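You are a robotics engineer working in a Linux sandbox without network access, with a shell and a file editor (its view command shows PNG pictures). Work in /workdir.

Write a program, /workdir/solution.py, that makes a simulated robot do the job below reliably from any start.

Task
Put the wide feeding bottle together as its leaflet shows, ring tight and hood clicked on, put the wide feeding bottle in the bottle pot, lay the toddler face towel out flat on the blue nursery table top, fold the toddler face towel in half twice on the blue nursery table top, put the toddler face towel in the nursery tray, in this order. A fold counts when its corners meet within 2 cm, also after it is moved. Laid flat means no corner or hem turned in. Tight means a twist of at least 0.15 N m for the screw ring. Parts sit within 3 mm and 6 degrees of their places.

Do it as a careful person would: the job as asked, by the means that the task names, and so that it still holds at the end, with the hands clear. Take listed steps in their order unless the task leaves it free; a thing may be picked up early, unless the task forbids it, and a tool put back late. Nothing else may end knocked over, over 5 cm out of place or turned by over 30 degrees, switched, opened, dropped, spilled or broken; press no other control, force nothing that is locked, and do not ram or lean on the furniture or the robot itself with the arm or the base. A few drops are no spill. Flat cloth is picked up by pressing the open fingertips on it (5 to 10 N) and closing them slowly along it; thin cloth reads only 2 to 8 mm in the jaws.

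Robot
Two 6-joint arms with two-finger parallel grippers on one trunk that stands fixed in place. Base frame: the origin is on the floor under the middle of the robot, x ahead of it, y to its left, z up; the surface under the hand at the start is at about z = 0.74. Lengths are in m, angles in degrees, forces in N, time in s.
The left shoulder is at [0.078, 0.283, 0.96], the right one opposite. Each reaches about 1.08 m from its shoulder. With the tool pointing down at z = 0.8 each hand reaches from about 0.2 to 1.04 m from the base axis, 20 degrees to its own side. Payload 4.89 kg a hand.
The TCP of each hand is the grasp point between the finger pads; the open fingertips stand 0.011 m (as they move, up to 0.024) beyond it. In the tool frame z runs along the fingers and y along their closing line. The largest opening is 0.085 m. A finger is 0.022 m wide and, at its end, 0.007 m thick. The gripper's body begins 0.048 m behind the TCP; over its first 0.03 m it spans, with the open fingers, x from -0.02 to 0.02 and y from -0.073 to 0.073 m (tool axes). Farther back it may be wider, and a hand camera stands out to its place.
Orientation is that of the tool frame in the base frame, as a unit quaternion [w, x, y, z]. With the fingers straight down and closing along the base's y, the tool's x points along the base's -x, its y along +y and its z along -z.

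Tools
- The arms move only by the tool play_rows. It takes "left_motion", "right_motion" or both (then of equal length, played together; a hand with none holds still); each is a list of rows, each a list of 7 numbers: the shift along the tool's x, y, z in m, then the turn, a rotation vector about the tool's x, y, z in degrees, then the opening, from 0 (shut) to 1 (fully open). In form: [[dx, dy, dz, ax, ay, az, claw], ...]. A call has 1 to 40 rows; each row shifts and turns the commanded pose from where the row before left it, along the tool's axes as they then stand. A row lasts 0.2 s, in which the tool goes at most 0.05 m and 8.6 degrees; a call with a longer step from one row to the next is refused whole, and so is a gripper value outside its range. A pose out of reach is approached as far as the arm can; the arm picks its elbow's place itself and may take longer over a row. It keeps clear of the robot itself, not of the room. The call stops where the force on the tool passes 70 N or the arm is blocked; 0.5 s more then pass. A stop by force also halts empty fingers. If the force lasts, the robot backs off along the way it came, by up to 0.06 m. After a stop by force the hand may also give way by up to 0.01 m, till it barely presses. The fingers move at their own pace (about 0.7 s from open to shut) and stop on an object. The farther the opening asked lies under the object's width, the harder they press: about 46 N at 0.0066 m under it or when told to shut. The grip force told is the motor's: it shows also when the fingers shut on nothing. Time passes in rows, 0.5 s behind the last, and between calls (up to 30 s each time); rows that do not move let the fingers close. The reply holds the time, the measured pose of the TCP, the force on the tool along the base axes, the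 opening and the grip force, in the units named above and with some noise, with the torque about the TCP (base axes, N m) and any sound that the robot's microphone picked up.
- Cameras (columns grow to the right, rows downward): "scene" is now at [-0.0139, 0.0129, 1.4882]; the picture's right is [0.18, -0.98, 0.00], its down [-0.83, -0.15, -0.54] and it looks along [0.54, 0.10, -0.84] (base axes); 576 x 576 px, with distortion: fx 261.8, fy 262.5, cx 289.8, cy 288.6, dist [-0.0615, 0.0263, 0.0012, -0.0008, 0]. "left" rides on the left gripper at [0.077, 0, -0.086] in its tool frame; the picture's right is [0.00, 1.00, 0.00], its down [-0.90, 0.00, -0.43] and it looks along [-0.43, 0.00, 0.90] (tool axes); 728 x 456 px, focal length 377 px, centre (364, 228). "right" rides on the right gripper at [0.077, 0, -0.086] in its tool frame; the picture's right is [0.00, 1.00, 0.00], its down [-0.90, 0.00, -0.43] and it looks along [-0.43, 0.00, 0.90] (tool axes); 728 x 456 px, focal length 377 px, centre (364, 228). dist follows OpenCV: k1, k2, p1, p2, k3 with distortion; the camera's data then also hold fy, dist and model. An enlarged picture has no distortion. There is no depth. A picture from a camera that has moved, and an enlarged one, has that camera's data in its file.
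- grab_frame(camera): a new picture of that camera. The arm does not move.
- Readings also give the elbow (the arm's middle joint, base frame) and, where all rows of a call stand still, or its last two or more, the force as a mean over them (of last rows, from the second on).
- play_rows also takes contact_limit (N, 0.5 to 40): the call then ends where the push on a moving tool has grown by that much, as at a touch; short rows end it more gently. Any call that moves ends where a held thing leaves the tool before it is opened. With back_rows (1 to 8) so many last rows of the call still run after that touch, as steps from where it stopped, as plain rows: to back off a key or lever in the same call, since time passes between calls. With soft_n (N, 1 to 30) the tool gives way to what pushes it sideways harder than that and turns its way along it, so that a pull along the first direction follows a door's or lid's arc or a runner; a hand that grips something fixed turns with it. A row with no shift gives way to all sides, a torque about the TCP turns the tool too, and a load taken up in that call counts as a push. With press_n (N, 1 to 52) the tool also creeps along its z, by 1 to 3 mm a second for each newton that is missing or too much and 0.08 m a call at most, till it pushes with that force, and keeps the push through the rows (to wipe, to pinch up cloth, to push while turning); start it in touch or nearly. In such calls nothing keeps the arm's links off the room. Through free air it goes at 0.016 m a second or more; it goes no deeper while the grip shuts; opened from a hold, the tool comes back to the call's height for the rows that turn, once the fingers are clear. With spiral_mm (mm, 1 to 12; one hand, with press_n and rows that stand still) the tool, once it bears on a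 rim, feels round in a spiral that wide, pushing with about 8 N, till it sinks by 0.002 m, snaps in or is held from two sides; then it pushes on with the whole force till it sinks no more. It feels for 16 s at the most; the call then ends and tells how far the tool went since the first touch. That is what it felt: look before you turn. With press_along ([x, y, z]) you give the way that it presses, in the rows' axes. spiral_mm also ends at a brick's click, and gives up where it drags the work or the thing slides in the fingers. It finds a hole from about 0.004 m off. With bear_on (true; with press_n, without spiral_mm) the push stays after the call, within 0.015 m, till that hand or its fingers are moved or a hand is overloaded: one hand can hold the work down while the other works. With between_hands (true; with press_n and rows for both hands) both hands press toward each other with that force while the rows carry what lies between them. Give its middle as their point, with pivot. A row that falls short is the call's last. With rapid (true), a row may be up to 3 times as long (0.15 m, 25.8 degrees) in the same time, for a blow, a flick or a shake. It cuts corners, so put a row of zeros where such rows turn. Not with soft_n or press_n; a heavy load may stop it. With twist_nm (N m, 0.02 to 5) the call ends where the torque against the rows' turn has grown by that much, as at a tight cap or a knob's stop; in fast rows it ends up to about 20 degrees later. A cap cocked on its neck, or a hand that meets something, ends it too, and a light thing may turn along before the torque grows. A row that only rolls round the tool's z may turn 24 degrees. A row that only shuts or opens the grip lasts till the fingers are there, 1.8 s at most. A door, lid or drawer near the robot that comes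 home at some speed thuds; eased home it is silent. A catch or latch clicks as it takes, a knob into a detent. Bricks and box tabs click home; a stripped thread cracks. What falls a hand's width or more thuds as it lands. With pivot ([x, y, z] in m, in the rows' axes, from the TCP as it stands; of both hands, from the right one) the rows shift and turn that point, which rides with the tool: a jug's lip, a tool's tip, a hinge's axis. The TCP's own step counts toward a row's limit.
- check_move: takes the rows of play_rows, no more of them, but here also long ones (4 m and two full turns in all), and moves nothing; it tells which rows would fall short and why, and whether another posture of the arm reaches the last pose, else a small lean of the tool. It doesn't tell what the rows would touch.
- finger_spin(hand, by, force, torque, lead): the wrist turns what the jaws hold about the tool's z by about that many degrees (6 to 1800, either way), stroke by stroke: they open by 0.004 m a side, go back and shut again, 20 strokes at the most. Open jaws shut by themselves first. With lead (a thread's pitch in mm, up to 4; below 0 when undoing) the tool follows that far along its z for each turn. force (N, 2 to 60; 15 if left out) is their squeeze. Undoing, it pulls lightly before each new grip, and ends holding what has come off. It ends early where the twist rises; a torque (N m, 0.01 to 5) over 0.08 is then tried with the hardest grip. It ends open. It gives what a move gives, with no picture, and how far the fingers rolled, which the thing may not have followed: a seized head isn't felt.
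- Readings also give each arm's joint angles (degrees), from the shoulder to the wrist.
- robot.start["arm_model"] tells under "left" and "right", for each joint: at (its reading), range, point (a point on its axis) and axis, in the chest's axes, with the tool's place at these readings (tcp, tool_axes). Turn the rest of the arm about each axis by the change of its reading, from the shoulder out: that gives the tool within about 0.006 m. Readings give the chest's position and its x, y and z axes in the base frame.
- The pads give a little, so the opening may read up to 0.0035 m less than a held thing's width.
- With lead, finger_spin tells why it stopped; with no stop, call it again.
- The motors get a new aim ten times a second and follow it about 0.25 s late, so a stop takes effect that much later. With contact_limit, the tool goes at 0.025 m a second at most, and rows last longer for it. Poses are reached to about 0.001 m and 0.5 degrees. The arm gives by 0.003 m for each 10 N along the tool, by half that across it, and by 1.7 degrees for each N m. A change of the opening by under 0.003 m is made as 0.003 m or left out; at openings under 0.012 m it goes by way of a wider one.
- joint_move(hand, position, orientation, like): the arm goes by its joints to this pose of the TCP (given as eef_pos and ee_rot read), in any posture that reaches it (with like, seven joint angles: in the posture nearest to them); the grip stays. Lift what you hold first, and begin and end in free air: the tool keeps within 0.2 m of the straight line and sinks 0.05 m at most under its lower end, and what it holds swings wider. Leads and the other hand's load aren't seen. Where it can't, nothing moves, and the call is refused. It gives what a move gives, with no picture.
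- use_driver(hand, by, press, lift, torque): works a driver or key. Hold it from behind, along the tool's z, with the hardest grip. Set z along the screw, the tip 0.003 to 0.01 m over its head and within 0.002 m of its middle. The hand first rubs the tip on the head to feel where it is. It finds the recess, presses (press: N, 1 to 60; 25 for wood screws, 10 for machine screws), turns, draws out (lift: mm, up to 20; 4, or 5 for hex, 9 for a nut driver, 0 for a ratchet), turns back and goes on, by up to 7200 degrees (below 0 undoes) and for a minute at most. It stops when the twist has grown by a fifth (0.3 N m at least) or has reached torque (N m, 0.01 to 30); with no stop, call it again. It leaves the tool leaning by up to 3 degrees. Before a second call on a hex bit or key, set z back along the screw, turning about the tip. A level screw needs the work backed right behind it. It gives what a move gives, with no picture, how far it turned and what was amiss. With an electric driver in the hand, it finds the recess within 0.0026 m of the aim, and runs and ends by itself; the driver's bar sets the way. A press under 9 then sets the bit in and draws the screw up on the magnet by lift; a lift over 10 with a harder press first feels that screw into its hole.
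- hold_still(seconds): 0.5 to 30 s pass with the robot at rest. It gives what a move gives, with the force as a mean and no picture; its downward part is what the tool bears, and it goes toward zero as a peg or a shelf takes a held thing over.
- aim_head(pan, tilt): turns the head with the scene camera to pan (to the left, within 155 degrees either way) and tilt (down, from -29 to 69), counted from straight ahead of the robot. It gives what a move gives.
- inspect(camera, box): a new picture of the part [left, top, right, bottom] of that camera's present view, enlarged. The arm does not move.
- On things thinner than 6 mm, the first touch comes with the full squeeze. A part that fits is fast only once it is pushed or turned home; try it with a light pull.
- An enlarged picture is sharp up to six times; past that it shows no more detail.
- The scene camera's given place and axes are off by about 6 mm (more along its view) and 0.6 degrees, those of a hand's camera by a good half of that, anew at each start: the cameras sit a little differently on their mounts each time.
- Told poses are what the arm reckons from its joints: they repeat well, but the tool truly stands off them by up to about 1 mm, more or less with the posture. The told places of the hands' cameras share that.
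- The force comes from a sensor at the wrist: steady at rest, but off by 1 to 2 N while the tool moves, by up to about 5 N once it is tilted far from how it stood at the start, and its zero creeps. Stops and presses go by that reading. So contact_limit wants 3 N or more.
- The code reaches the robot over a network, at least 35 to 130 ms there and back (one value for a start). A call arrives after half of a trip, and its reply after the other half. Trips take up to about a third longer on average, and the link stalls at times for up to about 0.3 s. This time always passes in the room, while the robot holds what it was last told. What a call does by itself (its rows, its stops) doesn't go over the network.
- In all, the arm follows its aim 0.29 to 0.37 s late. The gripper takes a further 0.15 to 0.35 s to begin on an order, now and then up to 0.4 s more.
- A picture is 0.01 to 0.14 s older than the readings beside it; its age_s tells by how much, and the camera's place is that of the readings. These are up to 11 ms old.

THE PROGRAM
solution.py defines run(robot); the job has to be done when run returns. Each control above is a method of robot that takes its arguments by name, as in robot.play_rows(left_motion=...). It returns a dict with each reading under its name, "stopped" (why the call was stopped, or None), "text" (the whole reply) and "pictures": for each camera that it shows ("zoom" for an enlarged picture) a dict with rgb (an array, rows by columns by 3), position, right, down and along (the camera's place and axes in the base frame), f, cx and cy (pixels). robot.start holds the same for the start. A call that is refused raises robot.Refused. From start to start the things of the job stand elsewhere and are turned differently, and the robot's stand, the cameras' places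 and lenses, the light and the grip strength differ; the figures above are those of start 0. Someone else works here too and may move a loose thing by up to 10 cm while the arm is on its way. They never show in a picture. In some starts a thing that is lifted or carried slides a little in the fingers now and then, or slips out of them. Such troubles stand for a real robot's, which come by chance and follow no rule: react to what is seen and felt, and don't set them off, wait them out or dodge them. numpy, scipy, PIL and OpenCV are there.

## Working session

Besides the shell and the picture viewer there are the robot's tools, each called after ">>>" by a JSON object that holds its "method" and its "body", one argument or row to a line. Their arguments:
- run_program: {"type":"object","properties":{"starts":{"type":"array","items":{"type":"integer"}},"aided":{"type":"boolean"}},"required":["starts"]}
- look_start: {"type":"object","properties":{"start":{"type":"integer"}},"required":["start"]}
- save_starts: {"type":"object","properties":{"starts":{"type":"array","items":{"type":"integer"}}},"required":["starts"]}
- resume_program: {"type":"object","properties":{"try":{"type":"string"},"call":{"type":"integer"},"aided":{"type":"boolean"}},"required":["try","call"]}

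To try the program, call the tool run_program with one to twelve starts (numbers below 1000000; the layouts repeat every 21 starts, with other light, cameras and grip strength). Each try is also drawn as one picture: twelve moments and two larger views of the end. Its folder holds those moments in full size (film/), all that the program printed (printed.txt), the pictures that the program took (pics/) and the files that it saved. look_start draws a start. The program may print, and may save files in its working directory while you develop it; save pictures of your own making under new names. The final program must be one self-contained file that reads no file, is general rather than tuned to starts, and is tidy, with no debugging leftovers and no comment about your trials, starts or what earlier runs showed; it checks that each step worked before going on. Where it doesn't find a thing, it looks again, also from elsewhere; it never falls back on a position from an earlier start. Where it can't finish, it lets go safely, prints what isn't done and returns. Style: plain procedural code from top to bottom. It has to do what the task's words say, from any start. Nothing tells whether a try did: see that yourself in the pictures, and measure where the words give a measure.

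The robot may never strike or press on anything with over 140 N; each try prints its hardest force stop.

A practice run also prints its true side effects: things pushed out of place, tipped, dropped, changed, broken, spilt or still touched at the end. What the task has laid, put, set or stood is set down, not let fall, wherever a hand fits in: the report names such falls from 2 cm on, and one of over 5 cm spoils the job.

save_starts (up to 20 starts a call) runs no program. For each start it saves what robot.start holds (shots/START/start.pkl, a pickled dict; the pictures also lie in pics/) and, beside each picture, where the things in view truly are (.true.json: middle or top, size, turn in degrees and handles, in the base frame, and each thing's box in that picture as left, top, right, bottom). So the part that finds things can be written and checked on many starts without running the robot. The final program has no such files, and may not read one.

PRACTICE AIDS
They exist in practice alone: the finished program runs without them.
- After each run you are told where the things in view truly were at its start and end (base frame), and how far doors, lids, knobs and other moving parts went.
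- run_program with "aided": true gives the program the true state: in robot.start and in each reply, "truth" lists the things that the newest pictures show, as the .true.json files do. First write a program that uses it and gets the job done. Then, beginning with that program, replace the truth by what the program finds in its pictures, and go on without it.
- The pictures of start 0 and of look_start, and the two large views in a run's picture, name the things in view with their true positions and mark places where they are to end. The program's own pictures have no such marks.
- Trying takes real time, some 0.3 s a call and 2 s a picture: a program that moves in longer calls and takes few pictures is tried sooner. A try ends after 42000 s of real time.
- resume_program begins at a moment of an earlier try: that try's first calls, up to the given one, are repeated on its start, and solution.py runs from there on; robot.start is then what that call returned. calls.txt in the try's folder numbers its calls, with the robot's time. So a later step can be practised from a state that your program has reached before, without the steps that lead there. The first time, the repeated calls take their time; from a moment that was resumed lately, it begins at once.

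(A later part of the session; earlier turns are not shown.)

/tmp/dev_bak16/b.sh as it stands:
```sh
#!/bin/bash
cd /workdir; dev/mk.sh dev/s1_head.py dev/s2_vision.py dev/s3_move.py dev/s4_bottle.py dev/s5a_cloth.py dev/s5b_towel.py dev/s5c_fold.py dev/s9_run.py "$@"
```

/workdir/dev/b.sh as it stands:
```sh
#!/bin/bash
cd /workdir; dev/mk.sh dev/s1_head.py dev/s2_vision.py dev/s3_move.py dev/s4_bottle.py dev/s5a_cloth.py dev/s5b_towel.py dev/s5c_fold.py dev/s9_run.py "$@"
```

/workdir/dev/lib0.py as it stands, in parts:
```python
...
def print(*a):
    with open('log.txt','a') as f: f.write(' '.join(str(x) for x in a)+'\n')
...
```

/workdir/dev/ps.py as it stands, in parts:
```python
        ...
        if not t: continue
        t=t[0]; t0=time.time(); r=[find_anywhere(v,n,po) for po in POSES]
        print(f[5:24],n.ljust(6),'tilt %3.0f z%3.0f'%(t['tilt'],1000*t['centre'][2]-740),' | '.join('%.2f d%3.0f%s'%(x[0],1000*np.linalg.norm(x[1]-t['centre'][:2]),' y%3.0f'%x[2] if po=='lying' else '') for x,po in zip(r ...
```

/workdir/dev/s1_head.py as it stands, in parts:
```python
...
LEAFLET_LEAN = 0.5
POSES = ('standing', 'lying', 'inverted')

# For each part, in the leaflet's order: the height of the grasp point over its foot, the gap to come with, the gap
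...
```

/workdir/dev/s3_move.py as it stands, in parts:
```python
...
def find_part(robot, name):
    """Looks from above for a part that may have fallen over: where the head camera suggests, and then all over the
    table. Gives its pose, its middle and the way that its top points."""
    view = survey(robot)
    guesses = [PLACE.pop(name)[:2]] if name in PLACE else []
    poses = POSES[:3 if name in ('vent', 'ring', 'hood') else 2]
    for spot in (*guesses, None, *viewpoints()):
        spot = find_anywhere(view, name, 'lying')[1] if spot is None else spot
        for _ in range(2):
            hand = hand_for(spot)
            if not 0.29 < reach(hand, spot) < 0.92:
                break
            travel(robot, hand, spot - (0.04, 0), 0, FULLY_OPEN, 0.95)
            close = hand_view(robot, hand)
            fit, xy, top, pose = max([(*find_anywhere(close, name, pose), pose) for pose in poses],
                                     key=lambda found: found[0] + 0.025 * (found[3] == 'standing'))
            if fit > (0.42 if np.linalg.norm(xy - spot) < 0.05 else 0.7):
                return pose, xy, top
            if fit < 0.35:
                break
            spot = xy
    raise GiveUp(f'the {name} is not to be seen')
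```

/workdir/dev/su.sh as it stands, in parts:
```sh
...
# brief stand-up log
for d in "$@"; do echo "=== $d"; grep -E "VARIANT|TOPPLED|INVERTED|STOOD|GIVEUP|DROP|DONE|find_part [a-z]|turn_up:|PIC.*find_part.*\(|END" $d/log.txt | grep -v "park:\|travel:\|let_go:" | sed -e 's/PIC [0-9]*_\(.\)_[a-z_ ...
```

>>> {"method": "run_program", "body": {
  "starts": [0,12,9,6],
  "aided": true
}}

```text
start 0: the program ran to its end; ended at 121 s after 47 calls; force stops 0; side effects: none; picture: runs/041_start0/film.png
truly, at the start (base frame, m): wide feeding bottle middle [0.593, -0.027, 0.792], turned 84.0 degrees; grip sleeve middle [0.658, 0.096, 0.756], turned 127.0 degrees; air vent middle [0.541, 0.263, 0.75], turned -76.0 degrees; amber teat middle [0.475, 0.199, 0.76], turned 114.0 degrees; screw ring middle [0.519, 0.11, 0.751], turned -159.0 degrees; teat hood middle [0.421, -0.03, 0.766], turned 76.0 degrees; bottle pot top [0.368, -0.138, 0.744], turned -108.0 degrees; toddler face towel middle [0.53, 0.475, 0.767], its own corners [[0.61, 0.503, 0.776], [0.62, 0.433, 0.747], [0.601, 0.451, 0.76], [0.464, 0.573, 0.747]], 26% lying open; blue nursery table top top [0.655, 0.15, 0.74], turned -90.0 degrees; nursery tray top [0.592, -0.212, 0.744], turned -98.0 degrees; nursery tray middle [0.592, -0.212, 0.757], turned -98.0 degrees; bottle pot middle [0.368, -0.138, 0.77], turned -108.0 degrees; bottle leaflet middle [0.854, 0.161, 0.873], turned -97.0 degrees; small towel basket middle [0.531, 0.512, 0.762], turned -113.0 degrees
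truly, at the end (base frame, m): wide feeding bottle middle [0.593, -0.027, 0.792], turned 84.0 degrees; grip sleeve middle [0.658, 0.096, 0.756], turned 127.0 degrees; air vent middle [0.409, 0.085, 0.75], turned -77.0 degrees; amber teat middle [0.475, 0.199, 0.76], turned 114.0 degrees; screw ring middle [0.519, 0.11, 0.751], turned -159.0 degrees; teat hood middle [0.421, -0.03, 0.766], turned 76.0 degrees; bottle pot top [0.368, -0.138, 0.744], turned -108.0 degrees; toddler face towel middle [0.53, 0.475, 0.767], its own corners [[0.61, 0.503, 0.776], [0.62, 0.433, 0.747], [0.601, 0.451, 0.76], [0.464, 0.573, 0.747]], 26% lying open; blue nursery table top top [0.655, 0.15, 0.74], turned -90.0 degrees; nursery tray top [0.592, -0.212, 0.744], turned -98.0 degrees; bottle pot middle [0.368, -0.138, 0.77], turned -108.0 degrees; small towel basket middle [0.531, 0.512, 0.762], turned -113.0 degrees; nursery tray middle [0.592, -0.212, 0.757], turned -98.0 degrees

start 12: the program ran to its end; ended at 50 s after 25 calls; force stops 0; side effects: none; picture: runs/041_start12/film.png
truly, at the start (base frame, m): wide feeding bottle middle [0.637, 0.082, 0.792], turned 146.0 degrees; grip sleeve middle [0.377, 0.135, 0.756], turned -151.0 degrees; air vent middle [0.541, 0.054, 0.75], turned -79.0 degrees; amber teat middle [0.489, 0.176, 0.76], turned 0.0 degrees; screw ring middle [0.597, -0.063, 0.751], turned -86.0 degrees; teat hood middle [0.438, 0.039, 0.766], turned 151.0 degrees; toddler face towel middle [0.529, 0.371, 0.765], its own corners [[0.61, 0.403, 0.776], [0.62, 0.332, 0.748], [0.601, 0.355, 0.759], [0.465, 0.446, 0.782]], 28% lying open; blue nursery table top top [0.655, 0.05, 0.74], turned -90.0 degrees; nursery tray top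 [0.635, -0.308, 0.744], turned -68.0 degrees; nursery tray middle [0.635, -0.308, 0.757], turned -68.0 degrees; bottle pot middle [0.408, -0.268, 0.77], turned -104.0 degrees; bottle leaflet middle [0.858, 0.074, 0.873], turned -78.0 degrees; small towel basket middle [0.53, 0.356, 0.762], turned -77.0 degrees
truly, at the end (base frame, m): wide feeding bottle middle [0.637, 0.082, 0.792], turned 146.0 degrees; grip sleeve middle [0.377, 0.135, 0.756], turned -151.0 degrees; air vent middle [0.541, 0.054, 0.75], turned -79.0 degrees; amber teat middle [0.489, 0.176, 0.76], turned 0.0 degrees; screw ring middle [0.527, -0.005, 0.751], turned -27.0 degrees; teat hood middle [0.438, 0.039, 0.766], turned 151.0 degrees; toddler face towel middle [0.529, 0.371, 0.765], its own corners [[0.61, 0.403, 0.776], [0.62, 0.332, 0.748], [0.601, 0.355, 0.759], [0.465, 0.446, 0.782]], 28% lying open; blue nursery table top top [0.655, 0.05, 0.74], turned -90.0 degrees; nursery tray top [0.635, -0.308, 0.744], turned -68.0 degrees; bottle pot middle [0.408, -0.268, 0.77], turned -104.0 degrees; small towel basket middle [0.53, 0.356, 0.762], turned -77.0 degrees; bottle leaflet middle [0.858, 0.074, 0.873], turned -78.0 degrees; nursery tray middle [0.635, -0.308, 0.757], turned -68.0 degrees

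start 9: the program ran to its end; ended at 85 s after 29 calls; force stops 0; side effects: none; picture: runs/041_start9/film.png
truly, at the start (base frame, m): wide feeding bottle middle [0.691, -0.013, 0.792], turned 44.0 degrees; grip sleeve middle [0.457, 0.244, 0.756], turned -104.0 degrees; air vent middle [0.654, 0.157, 0.75], turned -111.0 degrees; amber teat middle [0.397, -0.01, 0.76], turned 16.0 degrees; screw ring middle [0.574, 0.181, 0.751], turned -174.0 degrees; teat hood middle [0.571, -0.018, 0.766], turned 88.0 degrees; bottle pot top [0.427, 0.091, 0.744], turned 123.0 degrees; toddler face towel middle [0.529, 0.474, 0.767], its own corners [[0.611, 0.504, 0.777], [0.617, 0.433, 0.749], [0.603, 0.452, 0.765], [0.46, 0.575, 0.747]], 27% lying open; blue nursery table top top [0.655, 0.15, 0.74], turned -90.0 degrees; nursery tray top [0.538, -0.214, 0.744], turned -74.0 degrees; small towel basket middle [0.554, 0.516, 0.762], turned -71.0 degrees; nursery tray middle [0.538, -0.214, 0.757], turned -74.0 degrees; bottle pot middle [0.427, 0.091, 0.77], turned 123.0 degrees; bottle leaflet middle [0.855, 0.197, 0.873], turned -90.0 degrees
truly, at the end (base frame, m): wide feeding bottle middle [0.683, 0.045, 0.792], turned 140.0 degrees; grip sleeve middle [0.457, 0.244, 0.756], turned -104.0 degrees; air vent middle [0.654, 0.157, 0.75], turned -111.0 degrees; amber teat middle [0.397, -0.01, 0.76], turned 16.0 degrees; screw ring middle [0.574, 0.181, 0.751], turned -174.0 degrees; teat hood middle [0.571, -0.018, 0.766], turned 88.0 degrees; bottle pot top [0.427, 0.091, 0.744], turned 123.0 degrees; toddler face towel middle [0.529, 0.474, 0.767], its own corners [[0.611, 0.504, 0.777], [0.617, 0.433, 0.749], [0.603, 0.452, 0.765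], [0.46, 0.575, 0.747]], 27% lying open; blue nursery table top top [0.655, 0.15, 0.74], turned -90.0 degrees; nursery tray top [0.538, -0.214, 0.744], turned -74.0 degrees; bottle leaflet middle [0.855, 0.197, 0.873], turned -90.0 degrees; bottle pot middle [0.427, 0.091, 0.77], turned 123.0 degrees; small towel basket middle [0.554, 0.516, 0.762], turned -71.0 degrees; nursery tray middle [0.538, -0.214, 0.757], turned -74.0 degrees

start 6: the program ran to its end; ended at 262 s after 99 calls; force stops 0; side effects: feed hood is still touched; picture: runs/041_start6/film.png
truly, at the start (base frame, m): wide feeding bottle middle [0.609, 0.069, 0.792], turned 103.0 degrees; grip sleeve middle [0.435, 0.153, 0.756], turned -90.0 degrees; air vent middle [0.571, 0.185, 0.75], turned 9.0 degrees; amber teat middle [0.512, -0.062, 0.76], turned -162.0 degrees; screw ring middle [0.354, 0.049, 0.751], turned -8.0 degrees; teat hood middle [0.494, 0.069, 0.766], turned 174.0 degrees; bottle pot top [0.369, -0.248, 0.744], turned -110.0 degrees; toddler face towel middle [0.529, 0.426, 0.767], its own corners [[0.611, 0.455, 0.776], [0.62, 0.383, 0.747], [0.602, 0.406, 0.762], [0.461, 0.524, 0.747]], 26% lying open; blue nursery table top top [0.655, 0.1, 0.74], turned -90.0 degrees; nursery tray top [0.583, -0.267, 0.744], turned -88.0 degrees; nursery tray middle [0.583, -0.267, 0.757], turned -88.0 degrees; small towel basket middle [0.539, 0.457, 0.762], turned -93.0 degrees; bottle pot middle [0.369, -0.248, 0.77], turned -110.0 degrees; bottle leaflet middle [0.848, 0.052, 0.873], turned -83.0 degrees
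truly, at the end (base frame, m): wide feeding bottle middle [0.609, 0.069, 0.792], turned 103.0 degrees; grip sleeve middle [0.435, 0.153, 0.756], turned -90.0 degrees; air vent middle [0.571, 0.185, 0.75], turned 9.0 degrees; amber teat middle [0.512, -0.062, 0.76], turned -162.0 degrees; screw ring middle [0.354, 0.049, 0.751], turned -8.0 degrees; teat hood middle [0.408, -0.055, 0.902], turned -66.0 degrees; bottle pot top [0.369, -0.248, 0.744], turned -110.0 degrees; toddler face towel middle [0.529, 0.426, 0.767], its own corners [[0.611, 0.455, 0.776], [0.62, 0.383, 0.747], [0.602, 0.406, 0.762], [0.461, 0.524, 0.747]], 26% lying open; blue nursery table top top [0.655, 0.1, 0.74], turned -90.0 degrees; nursery tray top [0.583, -0.267, 0.744], turned -88.0 degrees; bottle pot middle [0.369, -0.248, 0.77], turned -110.0 degrees; nursery tray middle [0.583, -0.267, 0.757], turned -88.0 degrees
9, in play
    READING.update(robot.play_rows(**rows, **options))
                   ~~~~~~~~~~~~~~~^^^^^^^^^^^^^^^^^^^
  File "solution.py", line 1889, in call
    if _tm.time()-_T0>CAP: raise RuntimeError('wall cap')
                           ^^^^^^^^^^^^^^^^^^^^^^^^^^^^^^
RuntimeError: wall cap
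```

```bash
cd /workdir && for s in 0 12 9 6; do echo "=== $s"; grep -E "VARIANT|TOPPLED|INVERTED|STOOD|GIVEUP|find_part [a-z]|turn_(up|over):|take_fallen:|PIC.*\(|carry:|set_down:|find_anywhere|END" runs/041_start$s/log.txt | sed -e 's/PIC [0-9]*_\(.\)_[a-z_]*/\1/' -e 's/<[a-z_<]*//' -e 's/    find_anywhere [a-z]* (.\([a-z]\)[a-z]*.,)/@\1/' -e 's/{.contact_limit.: /c/' -e 's/ T([^)]*)//' -e 's/towel.*//' -e 's/\.[0-9]\([,)]\)/\1/g' | tr '\n' '~' | sed 's/~@/ @/g' | tr '~' '\n' | cut -c1-150 | tail -n +3; done | grep -v "take_fallen:677" | head -150
```

```text
=== 0
    find_part vent standing (541,262) top 0
#10 18s take_fallen:678 R(540,262,767) o64.4 F(0,0,1) c5} 
#11 20s take_fallen:680 R(540,262,768) o35.2 F(0,1,1)  
#12 22s take_fallen:681 R(540,262,960) o35.2 F(0,0,-0)  
#13 27s turn_over:708 R(549,-49,980) o35.2 F(-0,-4,-0)  
#14 34s turn_over:712 L(608,51,971) o85.2 F(-0,0,1)  
#15 38s turn_over:713 L(568,-17,977) o85.2 F(-0,0,1) c5} 
#16 40s turn_over:714 L(568,-17,977) o35.6 F(0,0,2)  
#17 45s turn_over:715 R(510,-239,1061) o85.2 F(0,0,0)  
#19 52s carry:654 L(400,75,911) o35.6 F(-0,-0,0)  
#20 54s set_down:667 L(400,76,801) o35.6 F(-0,0,0)  
#21 56s set_down:668 L(400,76,770) o35.6 F(0,-0,1) c4} row 9 (left hand): touch
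INVERTED
#24 s vent(410,75,750,180)
#27 r pot(368,-138,770,0) @s 0.89 (406,75) 0 @l 0.81 (405,75) 210.0 @i 0.95 (409,75) 0
    find_part vent inverted (409,75) top 0
#30 73s take_fallen:678 R(407,74,766) o64.4 F(0,0,1) c5} 
#31 76s take_fallen:680 R(407,74,766) o35.6 F(0,0,1)  
#32 78s take_fallen:681 R(407,74,959) o35.6 F(-0,-0,0)  
#33 82s turn_over:708 R(548,-50,979) o35.6 F(-0,-4,0)  
#34 89s turn_over:712 L(608,50,971) o85.2 F(-1,1,1)  
#35 93s turn_over:713 L(568,-19,977) o85.2 F(-0,0,1) c5} 
#36 96s turn_over:714 L(569,-19,977) o35.2 F(0,0,1)  
#37 101s turn_over:715 R(509,-239,1060) o85.2 F(1,1,0)  
#39 108s carry:654 L(400,85,911) o35.2 F(0,0,0)  
#40 110s set_down:667 L(400,85,801) o35.2 F(-0,0,1)  
#41 113s set_down:668 L(400,85,773) o35.2 F(0,0,0) c4} row 9 (left hand): touch
#44 s vent(409,85,750,0) @s 0.97 (409,85) 0 @l 0.81 (408,85) 175.5 @i 0.94 (411,85) 0
    find_part vent standing (409,85) top 0
STOOD vent
END wall 407
=== 12
    find_part ring standing (596,-62) top 0
#10 14s take_fallen:678 R(596,-62,766) o78.5 F(1,0,0) c5} 
#11 16s take_fallen:680 R(596,-62,766) o50.4 F(1,0,0)  
#12 18s take_fallen:681 R(596,-62,960) o50.4 F(0,0,0)  
#13 22s turn_over:708 R(549,-50,980) o50.4 F(1,0,1)  
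#14 29s turn_over:712 L(602,42,972) o85.1 F(-3,0,-1)  
#15 32s turn_over:713 L(562,-27,977) o85.1 F(-3,1,-1) c5} 
#16 34s turn_over:714 L(563,-27,977) o50.0 F(-0,0,-1)  
#17 39s turn_over:715 R(510,-239,1060) o85.1 F(0,0,-0)  
#19 43s carry:654 L(553,-39,936) o4.9 F(-1,0,-0)  row 14 (left hand): the held thing left the tool heard: thud
INVERTED
#22 s ring(527,-5,751,0) @s 0.97 (526,-4) 0 @l 0.65 (518,-5) 210.0 @i 0.95 (523,-4) 0
    find_part ring standing (526,-4) top 0
STOOD ring
END wall 180
=== 9
#5 r pot(427,91,770,0)
TOPPLED bottle
#13 s bottle(681,70,766,92) @l 0.57 (683,68) 270.0 @s 0.21 (649,87) 0 @l 0.68 (680,67) 271.5
    find_part bottle lying (680,67) top 271.5
#19 58s take_fallen:678 R(680,18,767) o82.4 F(0,0,0) c5} 
#20 61s take_fallen:680 R(680,18,767) o35.2 F(0,0,0)  
#21 63s take_fallen:681 R(680,17,960) o35.2 F(0,0,-0)  
#22 72s turn_up:697 R(684,46,888) o35.2 F(1,0,2)  
#23 75s turn_up:699 R(684,46,845) o35.2 F(1,-0,3) c4} row 14 (right hand): touch
#26 s bottle(683,45,792,0) @s 0.59 (683,44) 0 @l 0.32 (707,45) 183.0
    find_part bottle standing (683,44) top 0
STOOD bottle
END wall 291
=== 6
    find_part hood inverted (485,68) top 0
#10 16s take_fallen:678 R(485,68,782) o78.4 F(-0,-0,0) c5} 
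#11 18s take_fallen:680 R(485,68,782) o49.6 F(-0,-0,0)  
#12 20s take_fallen:681 R(484,68,960) o49.6 F(-0,-0,-0)  
#13 24s turn_over:708 R(550,-50,980) o49.6 F(-0,0,2)  
#14 30s turn_over:712 L(601,39,972) o85.2 F(-4,0,1)  
#15 34s turn_over:713 L(561,-30,977) o85.2 F(-4,1,0) c5} 
#16 36s turn_over:714 L(565,-29,978) o50.0 F(11,-2,0)  
#17 41s turn_over:715 R(510,-239,1060) o85.2 F(-0,0,-0)  
#19 48s carry:654 L(405,-55,913) o50.0 F(0,0,-0)  
#20 49s set_down:667 L(405,-55,803) o50.0 F(0,0,-0)  
#21 52s set_down:668 L(405,-55,775) o50.0 F(0,-0,-0) c4} row 9 (left hand): touch
INVERTED
#24 s hood(408,-55,766,166) @s 0.14 (525,96) 0 @l 0.33 (399,-54) 184.5 @i 0.84 (404,-54) 0
    find_part hood inverted (404,-54) top 0
#30 68s take_fallen:678 R(403,-54,782) o78.0 F(-0,0,0) c5} 
#31 70s take_fallen:680 R(403,-54,782) o50.4 F(-0,0,0)  
#32 72s take_fallen:681 R(403,-54,960) o50.4 F(-0,-0,-0)  
#33 76s turn_over:708 R(549,-50,979) o50.4 F(0,-0,3)  
#34 83s turn_over:712 L(601,39,972) o84.8 F(-4,0,0)  
#35 87s turn_over:713 L(560,-31,977) o84.8 F(-4,1,1) c5} 
#36 89s turn_over:714 L(562,-30,978) o51.6 F(-1,3,0)  
#37 93s turn_over:715 R(510,-239,1060) o85.2 F(-0,-0,-0)  
#39 100s carry:654 L(405,-56,914) o50.4 F(1,-0,0)  
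#40 102s set_down:667 L(404,-56,803) o50.4 F(0,0,0)  
#41 104s set_down:668 L(405,-57,781) o50.4 F(0,-0,-0) c4} row 8 (left hand): touch
#44 s hood(408,-57,766,0) @s 0.64 (406,-57) 0 @l 0.45 (414,-57) 3.0 @i 0.77 (398,-56) 0
    find_part hood inverted (398,-56) top 0
#50 121s take_fallen:678 R(398,-55,783) o78.0 F(0,-0,0) c5} 
#51 123s take_fallen:680 R(398,-56,783) o48.4 F(0,0,2)  
#52 125s take_fallen:681 R(398,-56,961) o48.4 F(-0,-0,-0)  
#53 129s turn_over:708 R(549,-50,980) o46.4 F(0,0,3)  
#54 136s turn_over:712 L(600,37,972) o85.2 F(-3,1,1)  
#55 139s turn_over:713 L(560,-31,978) o85.2 F(-3,0,0) c5} 
#56 142s turn_over:714 L(565,-31,979) o49.6 F(13,-1,0)  
#57 146s turn_over:715 R(510,-240,1060) o85.2 F(-0,0,0)  
#59 153s carry:654 L(405,-54,915) o49.6 F(1,-0,-0)  
#60 155s set_down:667 L(405,-54,804) o49.6 F(-0,-0,0)  
#61 157s set_down:668 L(405,-54,770) o49.6 F(0,0,-0) c4} 
#64 s hood(405,-55,766,166) @s 0.14 (526,101) 0 @l 0.31 (406,-57) 321.0 @i 0.84 (402,-55) 0
    find_part hood inverted (402,-55) top 0
#70 174s take_fallen:678 R(402,-55,782) o78.4 F(-0,-0,0) c5} 
#71 176s take_fallen:680 R(402,-55,782) o50.0 F(-0,-0,0)  
#72 178s take_fallen:681 R(402,-55,960) o50.0 F(-0,-0,-0)  
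#73 182s turn_over:708 R(549,-50,980) o50.0 F(-0,-0,3)  
#74 189s turn_over:712 L(601,39,972) o85.2 F(-4,0,1)  
#75 193s turn_over:713 L(561,-30,977) o85.2 F(-2,0,0) c5} 
#76 195s turn_over:714 L(561,-29,978) o52.4 F(0,0,1)  
#77 200s turn_over:715 R(510,-240,1061) o85.2 F(-1,-0,0)  
#79 208s carry:654 L(406,-55,914) o50.8 F(0,-0,-1)  
#80 209s set_down:667 L(406,-55,803) o50.8 F(0,0,-0)  
#81 211s set_down:668 L(406,-54,781) o50.8 F(1,-0,-0) c4} row 8 (left hand): touch
#84 s hood(423,-61,766,0) @s 0.64 (425,-62) 0 @l 0.46 (428,-61) 10.5 @i 0.76 (413,-61) 0
    find_part hood inverted (413,-61) top 0
#90 229s take_fallen:678 R(413,-61,781) o78.4 F(-0,-0,0) c5} 
#91 231s take_fallen:680 R(413,-61,781) o49.6 F(-0,-0,0)  
#92 233s take_fallen:681 R(412,-61,960) o49.6 F(-0,-0,-0)  
#93 237s turn_over:708 R(549,-50,979) o49.6 F(-0,-0,3)  
#94 244s turn_over:712 L(601,40,970) o85.2 F(-3,1,1)  
#95 248s turn_over:713 L(560,-29,976) o85.2 F(-4,0,0) c5} 
#96 250s turn_over:714 L(565,-29,977) o50.4 F(11,-3,0)  
#97 255s turn_over:715 R(509,-239,1060) o85.2 F(-0,-0,0)  
#99 262s carry:654 L(404,-55,912) o50.4 F(1,-0,-0)  
    stand_up(robot,name); log('STOOD',name)
END wall 901
```

```bash
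cd /workdir && python3 - <<'EOF'
def sub(path, old, new):
    s=open(path).read()
    assert s.count(old)==1, (path, old, s.count(old))
    open(path,'w').write(s.replace(old,new))
p='dev/s3_move.py'
sub(p,'''    poses = POSES[:3 if name in ('vent', 'ring', 'hood') else 2]
''','''    doubts = {'standing': 0, 'lying': 0.025, 'inverted': {'vent': 0.025, 'ring': 0.025, 'hood': 0.3}.get(name, 1)}
''')
sub(p,'''for pose in poses],
                                     key=lambda found: found[0] + 0.025 * (found[3] == 'standing'))''','''for pose in doubts],
                                     key=lambda found: found[0] - doubts[found[3]])''')
sub('dev/s1_head.py',"POSES = ('standing', 'lying', 'inverted')\n","")
EOF
sed -i "s/for po in POSES/for po in ('standing','lying','inverted')/; s/zip(r,POSES)/zip(r,('standing','lying','inverted'))/" dev/ps.py
dev/b.sh; awk 'length>120{print FILENAME":"FNR": "$0}' dev/s[0-9]*.py; python3 - <<'EOF'
import re,ast
s=open('/workdir/solution.py').read(); t=ast.parse(s)
names=[n.name for n in t.body if isinstance(n,(ast.FunctionDef,ast.ClassDef))]+[x.id for n in t.body if isinstance(n,ast.Assign) for x in n.targets if isinstance(x,ast.Name)]+[a.asname or a.name for n in t.body if isinstance(n,(ast.Import,ast.ImportFrom)) for a in n.names]
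print([n for n in names if len(re.findall(r'\b'+n+r'\b',s))<2]); print(len(s.splitlines()))
EOF
```

```text
dev/s2_vision.py:108:         edge = [(normal, [(*normal * radius, abs(top - height)) for height, radius in ROUND[name]]) for normal in normals]
dev/s2_vision.py:135:         score += 0.25 * (sample(view, own, edge - 2.5 * blur * out) - sample(view, own, edge + 2.5 * blur * out)).mean(1)
dev/s3_move.py:142:                  {hand: to(out, out[2], tilt=AIM[hand][4], lean=AIM[hand][5], step=0.015) for hand, out in outs.items()},
dev/s3_move.py:150:     edges = [((0.008, 0, 0.0105), (-0.008, 0, 0.0105), (0, -1, 0)), ((-0.011, 0, 0.005), (-0.011, 0, -0.018), (0, -1, 0)),
dev/s3_move.py:151:              ((0.011, 0.002, 0.009), (0.011, 0.006, 0.009), (0, 0, 1)), ((0.011, 0.007, 0.007), (0.011, 0.007, 0.002), (0, 1, 0))]
dev/s4_bottle.py:299:     """The right hand holds a part, at the height z, that has become fast on the bottle; it is the bottle's handle now."""
dev/s5b_towel.py:201:     play(robot, [{hand: to((line[0], SIDE[hand] * np.clip(0.42 * length, 0.055, 0.11)), HIGH - length / 2, -50 * SIDE[hand],
dev/s5c_fold.py:21:     far, from the hand and its distances to that corner and to the crease. Gives where those corners lie, or None if it went amiss."""
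dev/s5c_fold.py:153:        to(z=high, step=0.03), to(start, high, yaw, lean=lean, step=0.03), to(), to(), to(z=floor + hang + 0.006, step=0.015),
dev/s5c_fold.py:154:        to(start + 0.03 * back, floor + hang - 0.019, lean=lean, step=0.015), to(end, floor + 0.046, lean=lean, step=0.015), to())
[]
1865
```

```bash
cd /workdir; awk 'length>120 {print FILENAME":"FNR": "$0}' dev/s[0-9]*.py; cat dev/b.sh
```

```text
dev/s2_vision.py:108:         edge = [(normal, [(*normal * radius, abs(top - height)) for height, radius in ROUND[name]]) for normal in normals]
dev/s2_vision.py:135:         score += 0.25 * (sample(view, own, edge - 2.5 * blur * out) - sample(view, own, edge + 2.5 * blur * out)).mean(1)
dev/s3_move.py:142:                  {hand: to(out, out[2], tilt=AIM[hand][4], lean=AIM[hand][5], step=0.015) for hand, out in outs.items()},
dev/s3_move.py:150:     edges = [((0.008, 0, 0.0105), (-0.008, 0, 0.0105), (0, -1, 0)), ((-0.011, 0, 0.005), (-0.011, 0, -0.018), (0, -1, 0)),
dev/s3_move.py:151:              ((0.011, 0.002, 0.009), (0.011, 0.006, 0.009), (0, 0, 1)), ((0.011, 0.007, 0.007), (0.011, 0.007, 0.002), (0, 1, 0))]
dev/s4_bottle.py:299:     """The right hand holds a part, at the height z, that has become fast on the bottle; it is the bottle's handle now."""
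dev/s5b_towel.py:201:     play(robot, [{hand: to((line[0], SIDE[hand] * np.clip(0.42 * length, 0.055, 0.11)), HIGH - length / 2, -50 * SIDE[hand],
dev/s5c_fold.py:21:     far, from the hand and its distances to that corner and to the crease. Gives where those corners lie, or None if it went amiss."""
dev/s5c_fold.py:153:        to(z=high, step=0.03), to(start, high, yaw, lean=lean, step=0.03), to(), to(), to(z=floor + hang + 0.006, step=0.015),
dev/s5c_fold.py:154:        to(start + 0.03 * back, floor + hang - 0.019, lean=lean, step=0.015), to(end, floor + 0.046, lean=lean, step=0.015), to())
#!/bin/bash
cd /workdir; dev/mk.sh dev/s1_head.py dev/s2_vision.py dev/s3_move.py dev/s4_bottle.py dev/s5a_cloth.py dev/s5b_towel.py dev/s5c_fold.py dev/s9_run.py "$@"
```

```bash
cd /workdir; cat dev/dbg.py; cat dev/x5.py; cat dev/s9_run.py; wc -l dev/s[0-9]*.py
```

```text
# ================= development harness =================
import pickle as _pk, time as _tm, sys as _sys, traceback as _tb
from PIL import Image as _Im
_T0=_tm.time(); CAP=10800
def log(*a):
    with open('log.txt','a') as f: f.write(' '.join(str(x) for x in a)+'\n')
def _where():
    f=_sys._getframe(2); out=[]
    while f:
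        n=f.f_code.co_name
        if n not in ('go','play','run','call','_run','hand_picture','<module>','assemble_bottle','wrapped') and f.f_code.co_filename==_where.__code__.co_filename: out.append(f'{n}:{f.f_lineno}' if len(out)<1 else n)
        f=f.f_back
    return '<'.join(out[:3])
def _r(v,k=1000): return ','.join(f'{x*k:.1f}'.rstrip('0').rstrip('.') for x in np.ravel(v))
_SHORT={'wide feeding bottle':'bottle','grip sleeve':'sleeve','air vent':'vent','amber teat':'teat','screw ring':'ring','teat hood':'hood','bottle pot':'pot'}
TRUTH={}
class _Spy:
    def __init__(s,robot): s.r=robot; s.start=robot.start; s.Refused=robot.Refused; s.n=0; s.old={}
    def __getattr__(s,name):
        def call(**k):
            if _tm.time()-_T0>CAP: raise RuntimeError('wall cap')
            w=_where(); r=getattr(s.r,name)(**k); s.n+=1
            if r.get('pictures') and name in ('grab_frame','inspect'):
                p=next(iter(r['pictures'].values())); f=f"{s.n:03d}_{k['camera'][0]}_"+'_'.join(x.split(':')[0] for x in w.split('<')[1:])
                _Im.fromarray(p['rgb']).save(f+'.jpg',quality=92); _pk.dump((p,r.get('truth'),{'AIM':dict(AIM),'PLACE':dict(PLACE),'offset':SCENE.get('offset'),'edge':SCENE.get('edge'),'shift':{h:SCENE.get(h) for h in HANDS},'R':{a:b for a,b in READING.items() if a!='pictures'}}),open(f+'.pkl','wb'))
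                new=[]
                for t in r.get('truth') or []:
                    if 'centre' in t: TRUTH[t['name']]=t
                    if t['name'] in _SHORT and 'centre' in t:
                        v=np.r_[t['centre'],t['tilt']/1000]; o=s.old.get(t['name'])
                        if o is None or np.abs(v-o).max()>0.0011: new.append(f"{_SHORT[t['name']]}({_r(v)})"); s.old[t['name']]=v
                    if 'own_corners' in t:
                        v=np.array(t['own_corners']); o=s.old.get('towel')
                        if o is None or np.abs(v-o).max()>0.0011: new.append('towel '+' '.join(f'({_r(c)})' for c in v)+f" open {t['lies_open']}"); s.old['towel']=v
                log(f'#{s.n} PIC {f}',*new)
            elif 'time' in r:
                hs=[h for h in HANDS if k.get(h+'_motion')] or list(HANDS); o={a:b for a,b in k.items() if 'motion' not in a and a!='rapid'}
                ex=[l[:70] for l in r['text'].split('\n') if l.startswith('heard')]
                st=(r['stopped'] or '').split(';')[0].replace('stopped in ','').replace('the force on the tool changed by as much as was asked','touch')
                log(f"#{s.n} {r['time']:.0f}s {w}",*[f"{h[0].upper()}({_r(r[h+'_eef_pos'])}) o{r[h+'_opening']*1000:.1f} F({_r(r[h+'_contact_force'],1)})"+(f" T({_r(r[h+'_wrist_torque'],100)})" if o else '') for h in hs],o or '',st,*ex)
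            return r
        return call
def _trace(name,fmt):
    inner=globals()[name]
    def wrapped(*a,**k):
        r=inner(*a,**k); t=fmt(r,*a,**k)
        if t: log('   ',name,t)
        return r
    globals()[name]=wrapped
_trace('find_near',lambda r,v,n,xy,*a,**k: f'{n} {r[0]:.2f} d({_r(r[1]-xy)})' if _sys._getframe(2).f_code.co_name!='glance' else '')
_trace('glance',lambda r,ro,h,w: f'{w} {r} '+' '.join(f'{n}({_r(p[:2].round(3))})' for n,p in PLACE.items() if n in ROUND))
_trace('survey',lambda r,ro: ' '.join(f'{n}({_r(p[:2].round(3))})' for n,p in PLACE.items()))
_trace('look_at_towel',lambda r,*a: f'area {r[1]:.4f} '+' '.join(f"({_r(c['tip'].round(3))}|{c['angle']:.0f})" for c in corners_of(r[0])))
_trace('corner_below',lambda r,ro,h,e,*a: 'none' if not r else f"d({_r(r['tip']-e)}) {r['angle']:.0f}")
_trace('outermost',lambda r,c,w: f"({_r(r)}) way({_r(w,100)})")
_trace('lowest_tip',lambda r,*a: 'none' if r is None else f"({_r(r.round(3))})")
_trace('fold_gauge',lambda r,ro,h,w,i: 'none' if r is None else f"{h[0]} ({_r(r[0].round(3))}) front {1000*(r[0]-tcp(h)[:2])@w:.0f} d {1000*((r[0]-tcp(h)[:2])@w+r[1]):.0f} side {1000*(r[0]-tcp(h)[:2])@-heading(AIM[h][3]):.0f}")
_trace('stacked_corners',lambda r,ro,h,p,w,n: f'{h[0]} at({_r(p.round(3))}) '+' '.join(f'({_r(c.round(3))})' for c in r))
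for _n in('fold_lengthwise','fold_across','put_in_tray'): _trace(_n,lambda r,*a: f"=> {None if r is None else _r(np.round(r,3))}")
_trace('draw_taut',lambda r,*a: f'{r:.3f}')
_trace('change_hands',lambda r,ro,h,t,l: f'length {l:.3f}')
_trace('towel_place',lambda r: f'at ({_r(r[0].round(3))}) yaw {r[1]} run {r[2]*1000:.0f}' if _sys._getframe(2).f_code.co_name=='draw_out' else '')
_trace('box_of',lambda r,o: f"{_r(np.linalg.norm(r[[2,1]]-r[0],axis=1))} fill {cv2.contourArea(o.astype(np.float32))/np.linalg.norm(r[[2,1]]-r[0],axis=1).prod():.2f}")
for _n in('way_aside','take_diagonal','pinch_corners','hangs_open','can_fold','lower_into_pot'): _trace(_n,lambda r,*a: f'=> {bool(r)}')
def shot(robot,hands=(),box=[190,150,450,410]):
    robot.inspect(camera='scene',box=box)
    for h in hands: hand_view(robot,h)
def _stages():
    global pinch,let_go,draw_taut,has_cloth
    p0,l0,d0=pinch,let_go,draw_taut
    def pinch(robot,grips,*a,**k):
        r=p0(robot,grips,*a,**k)
        if _sys._getframe(1).f_code.co_name not in('pinch_middle',): shot(robot)
        return r
    def let_go(robot,hands,*a,**k):
        if _sys._getframe(1).f_code.co_name in('fold_lengthwise','lay_folded','fold_across'): shot(robot)
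        return l0(robot,hands,*a,**k)
    global take_lowest_tip
    t0=take_lowest_tip
    def take_lowest_tip(robot,h,t,m,b):
        r=t0(robot,h,t,m,b)
        if not r: shot(robot,box=[170,0,430,260])
        return r
    def draw_taut(robot,*a):
        r=d0(robot,*a)
        if _sys._getframe(1).f_code.co_name=='lay_flat': shot(robot,box=[150,40,450,340])
        return r
_run=run
def run(robot):
    try: (globals().get('experiment') or _run)(_Spy(robot))
    except Exception: log(_tb.format_exc()); print(_tb.format_exc()[-300:])
    log('END wall',round(_tm.time()-_T0))
def experiment(robot):
    _stages()
    begin(robot); way=None
    try:
        assemble_bottle(robot); way=put_in_pot(robot); log('BOTTLE DONE')
    except GiveUp as e:
        log('GIVEUP',e); print('GIVEUP',e); let_go_safely(robot)
    try:
        do_towel(robot); log('TOWEL DONE')
    except GiveUp as e:
        log('GIVEUP',e); print('GIVEUP',e); let_go_safely(robot)
    if way: return_pot(robot,way)
    park(robot); shot(robot)


# ---------------------------------------------------------------- the job

def begin(robot):
    READING.update(robot.start)
    for hand in HANDS:
        AIM[hand] = measured_pose(hand, [0, 0, 0, 0, 0, 0, FULLY_OPEN])
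        SCENE[hand] = camera_shift(robot.start['pictures'][hand], hand)
    SCENE['offset'] = np.zeros(2)
    survey(robot)


def let_go_safely(robot):
    """Lowers whatever the hands hold till it rests, and opens them."""
    for hand in HANDS:
        if AIM[hand][6] < 0.001:
            low = TABLE + (HELD[hand][1] - 0.005 if hand in HELD else 0.04)
            go(robot, hand, to(AIM[hand][:2]), to(z=low, step=0.005), contact_limit=4)
            release(robot, hand, FULLY_OPEN)


def run(robot):
    to_do = ['putting the bottle together', 'standing it in the pot', 'spreading, folding and traying the towel']
    try:
        begin(robot)
        assemble_bottle(robot)
        del to_do[0]
        way = put_in_pot(robot)
        to_do = to_do[1:] + ['sliding the pot back'] * bool(way)
        spread = do_towel(robot)
        del to_do[0]
        if spread > MEET:
            print(f'Not done well: the corners of the folded towel lie {100 * spread:.1f} cm apart.')
        if way:
            return_pot(robot, way)
    except (GiveUp, robot.Refused) as trouble:
        print(f'Stopped: {trouble}. Not done: {"; ".join(to_do)}.')
        let_go_safely(robot)
    park(robot)
   82 dev/s1_head.py
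  211 dev/s2_vision.py
  281 dev/s3_move.py
  568 dev/s4_bottle.py
  110 dev/s5a_cloth.py
  373 dev/s5b_towel.py
  200 dev/s5c_fold.py
   40 dev/s9_run.py
 1865 total
```

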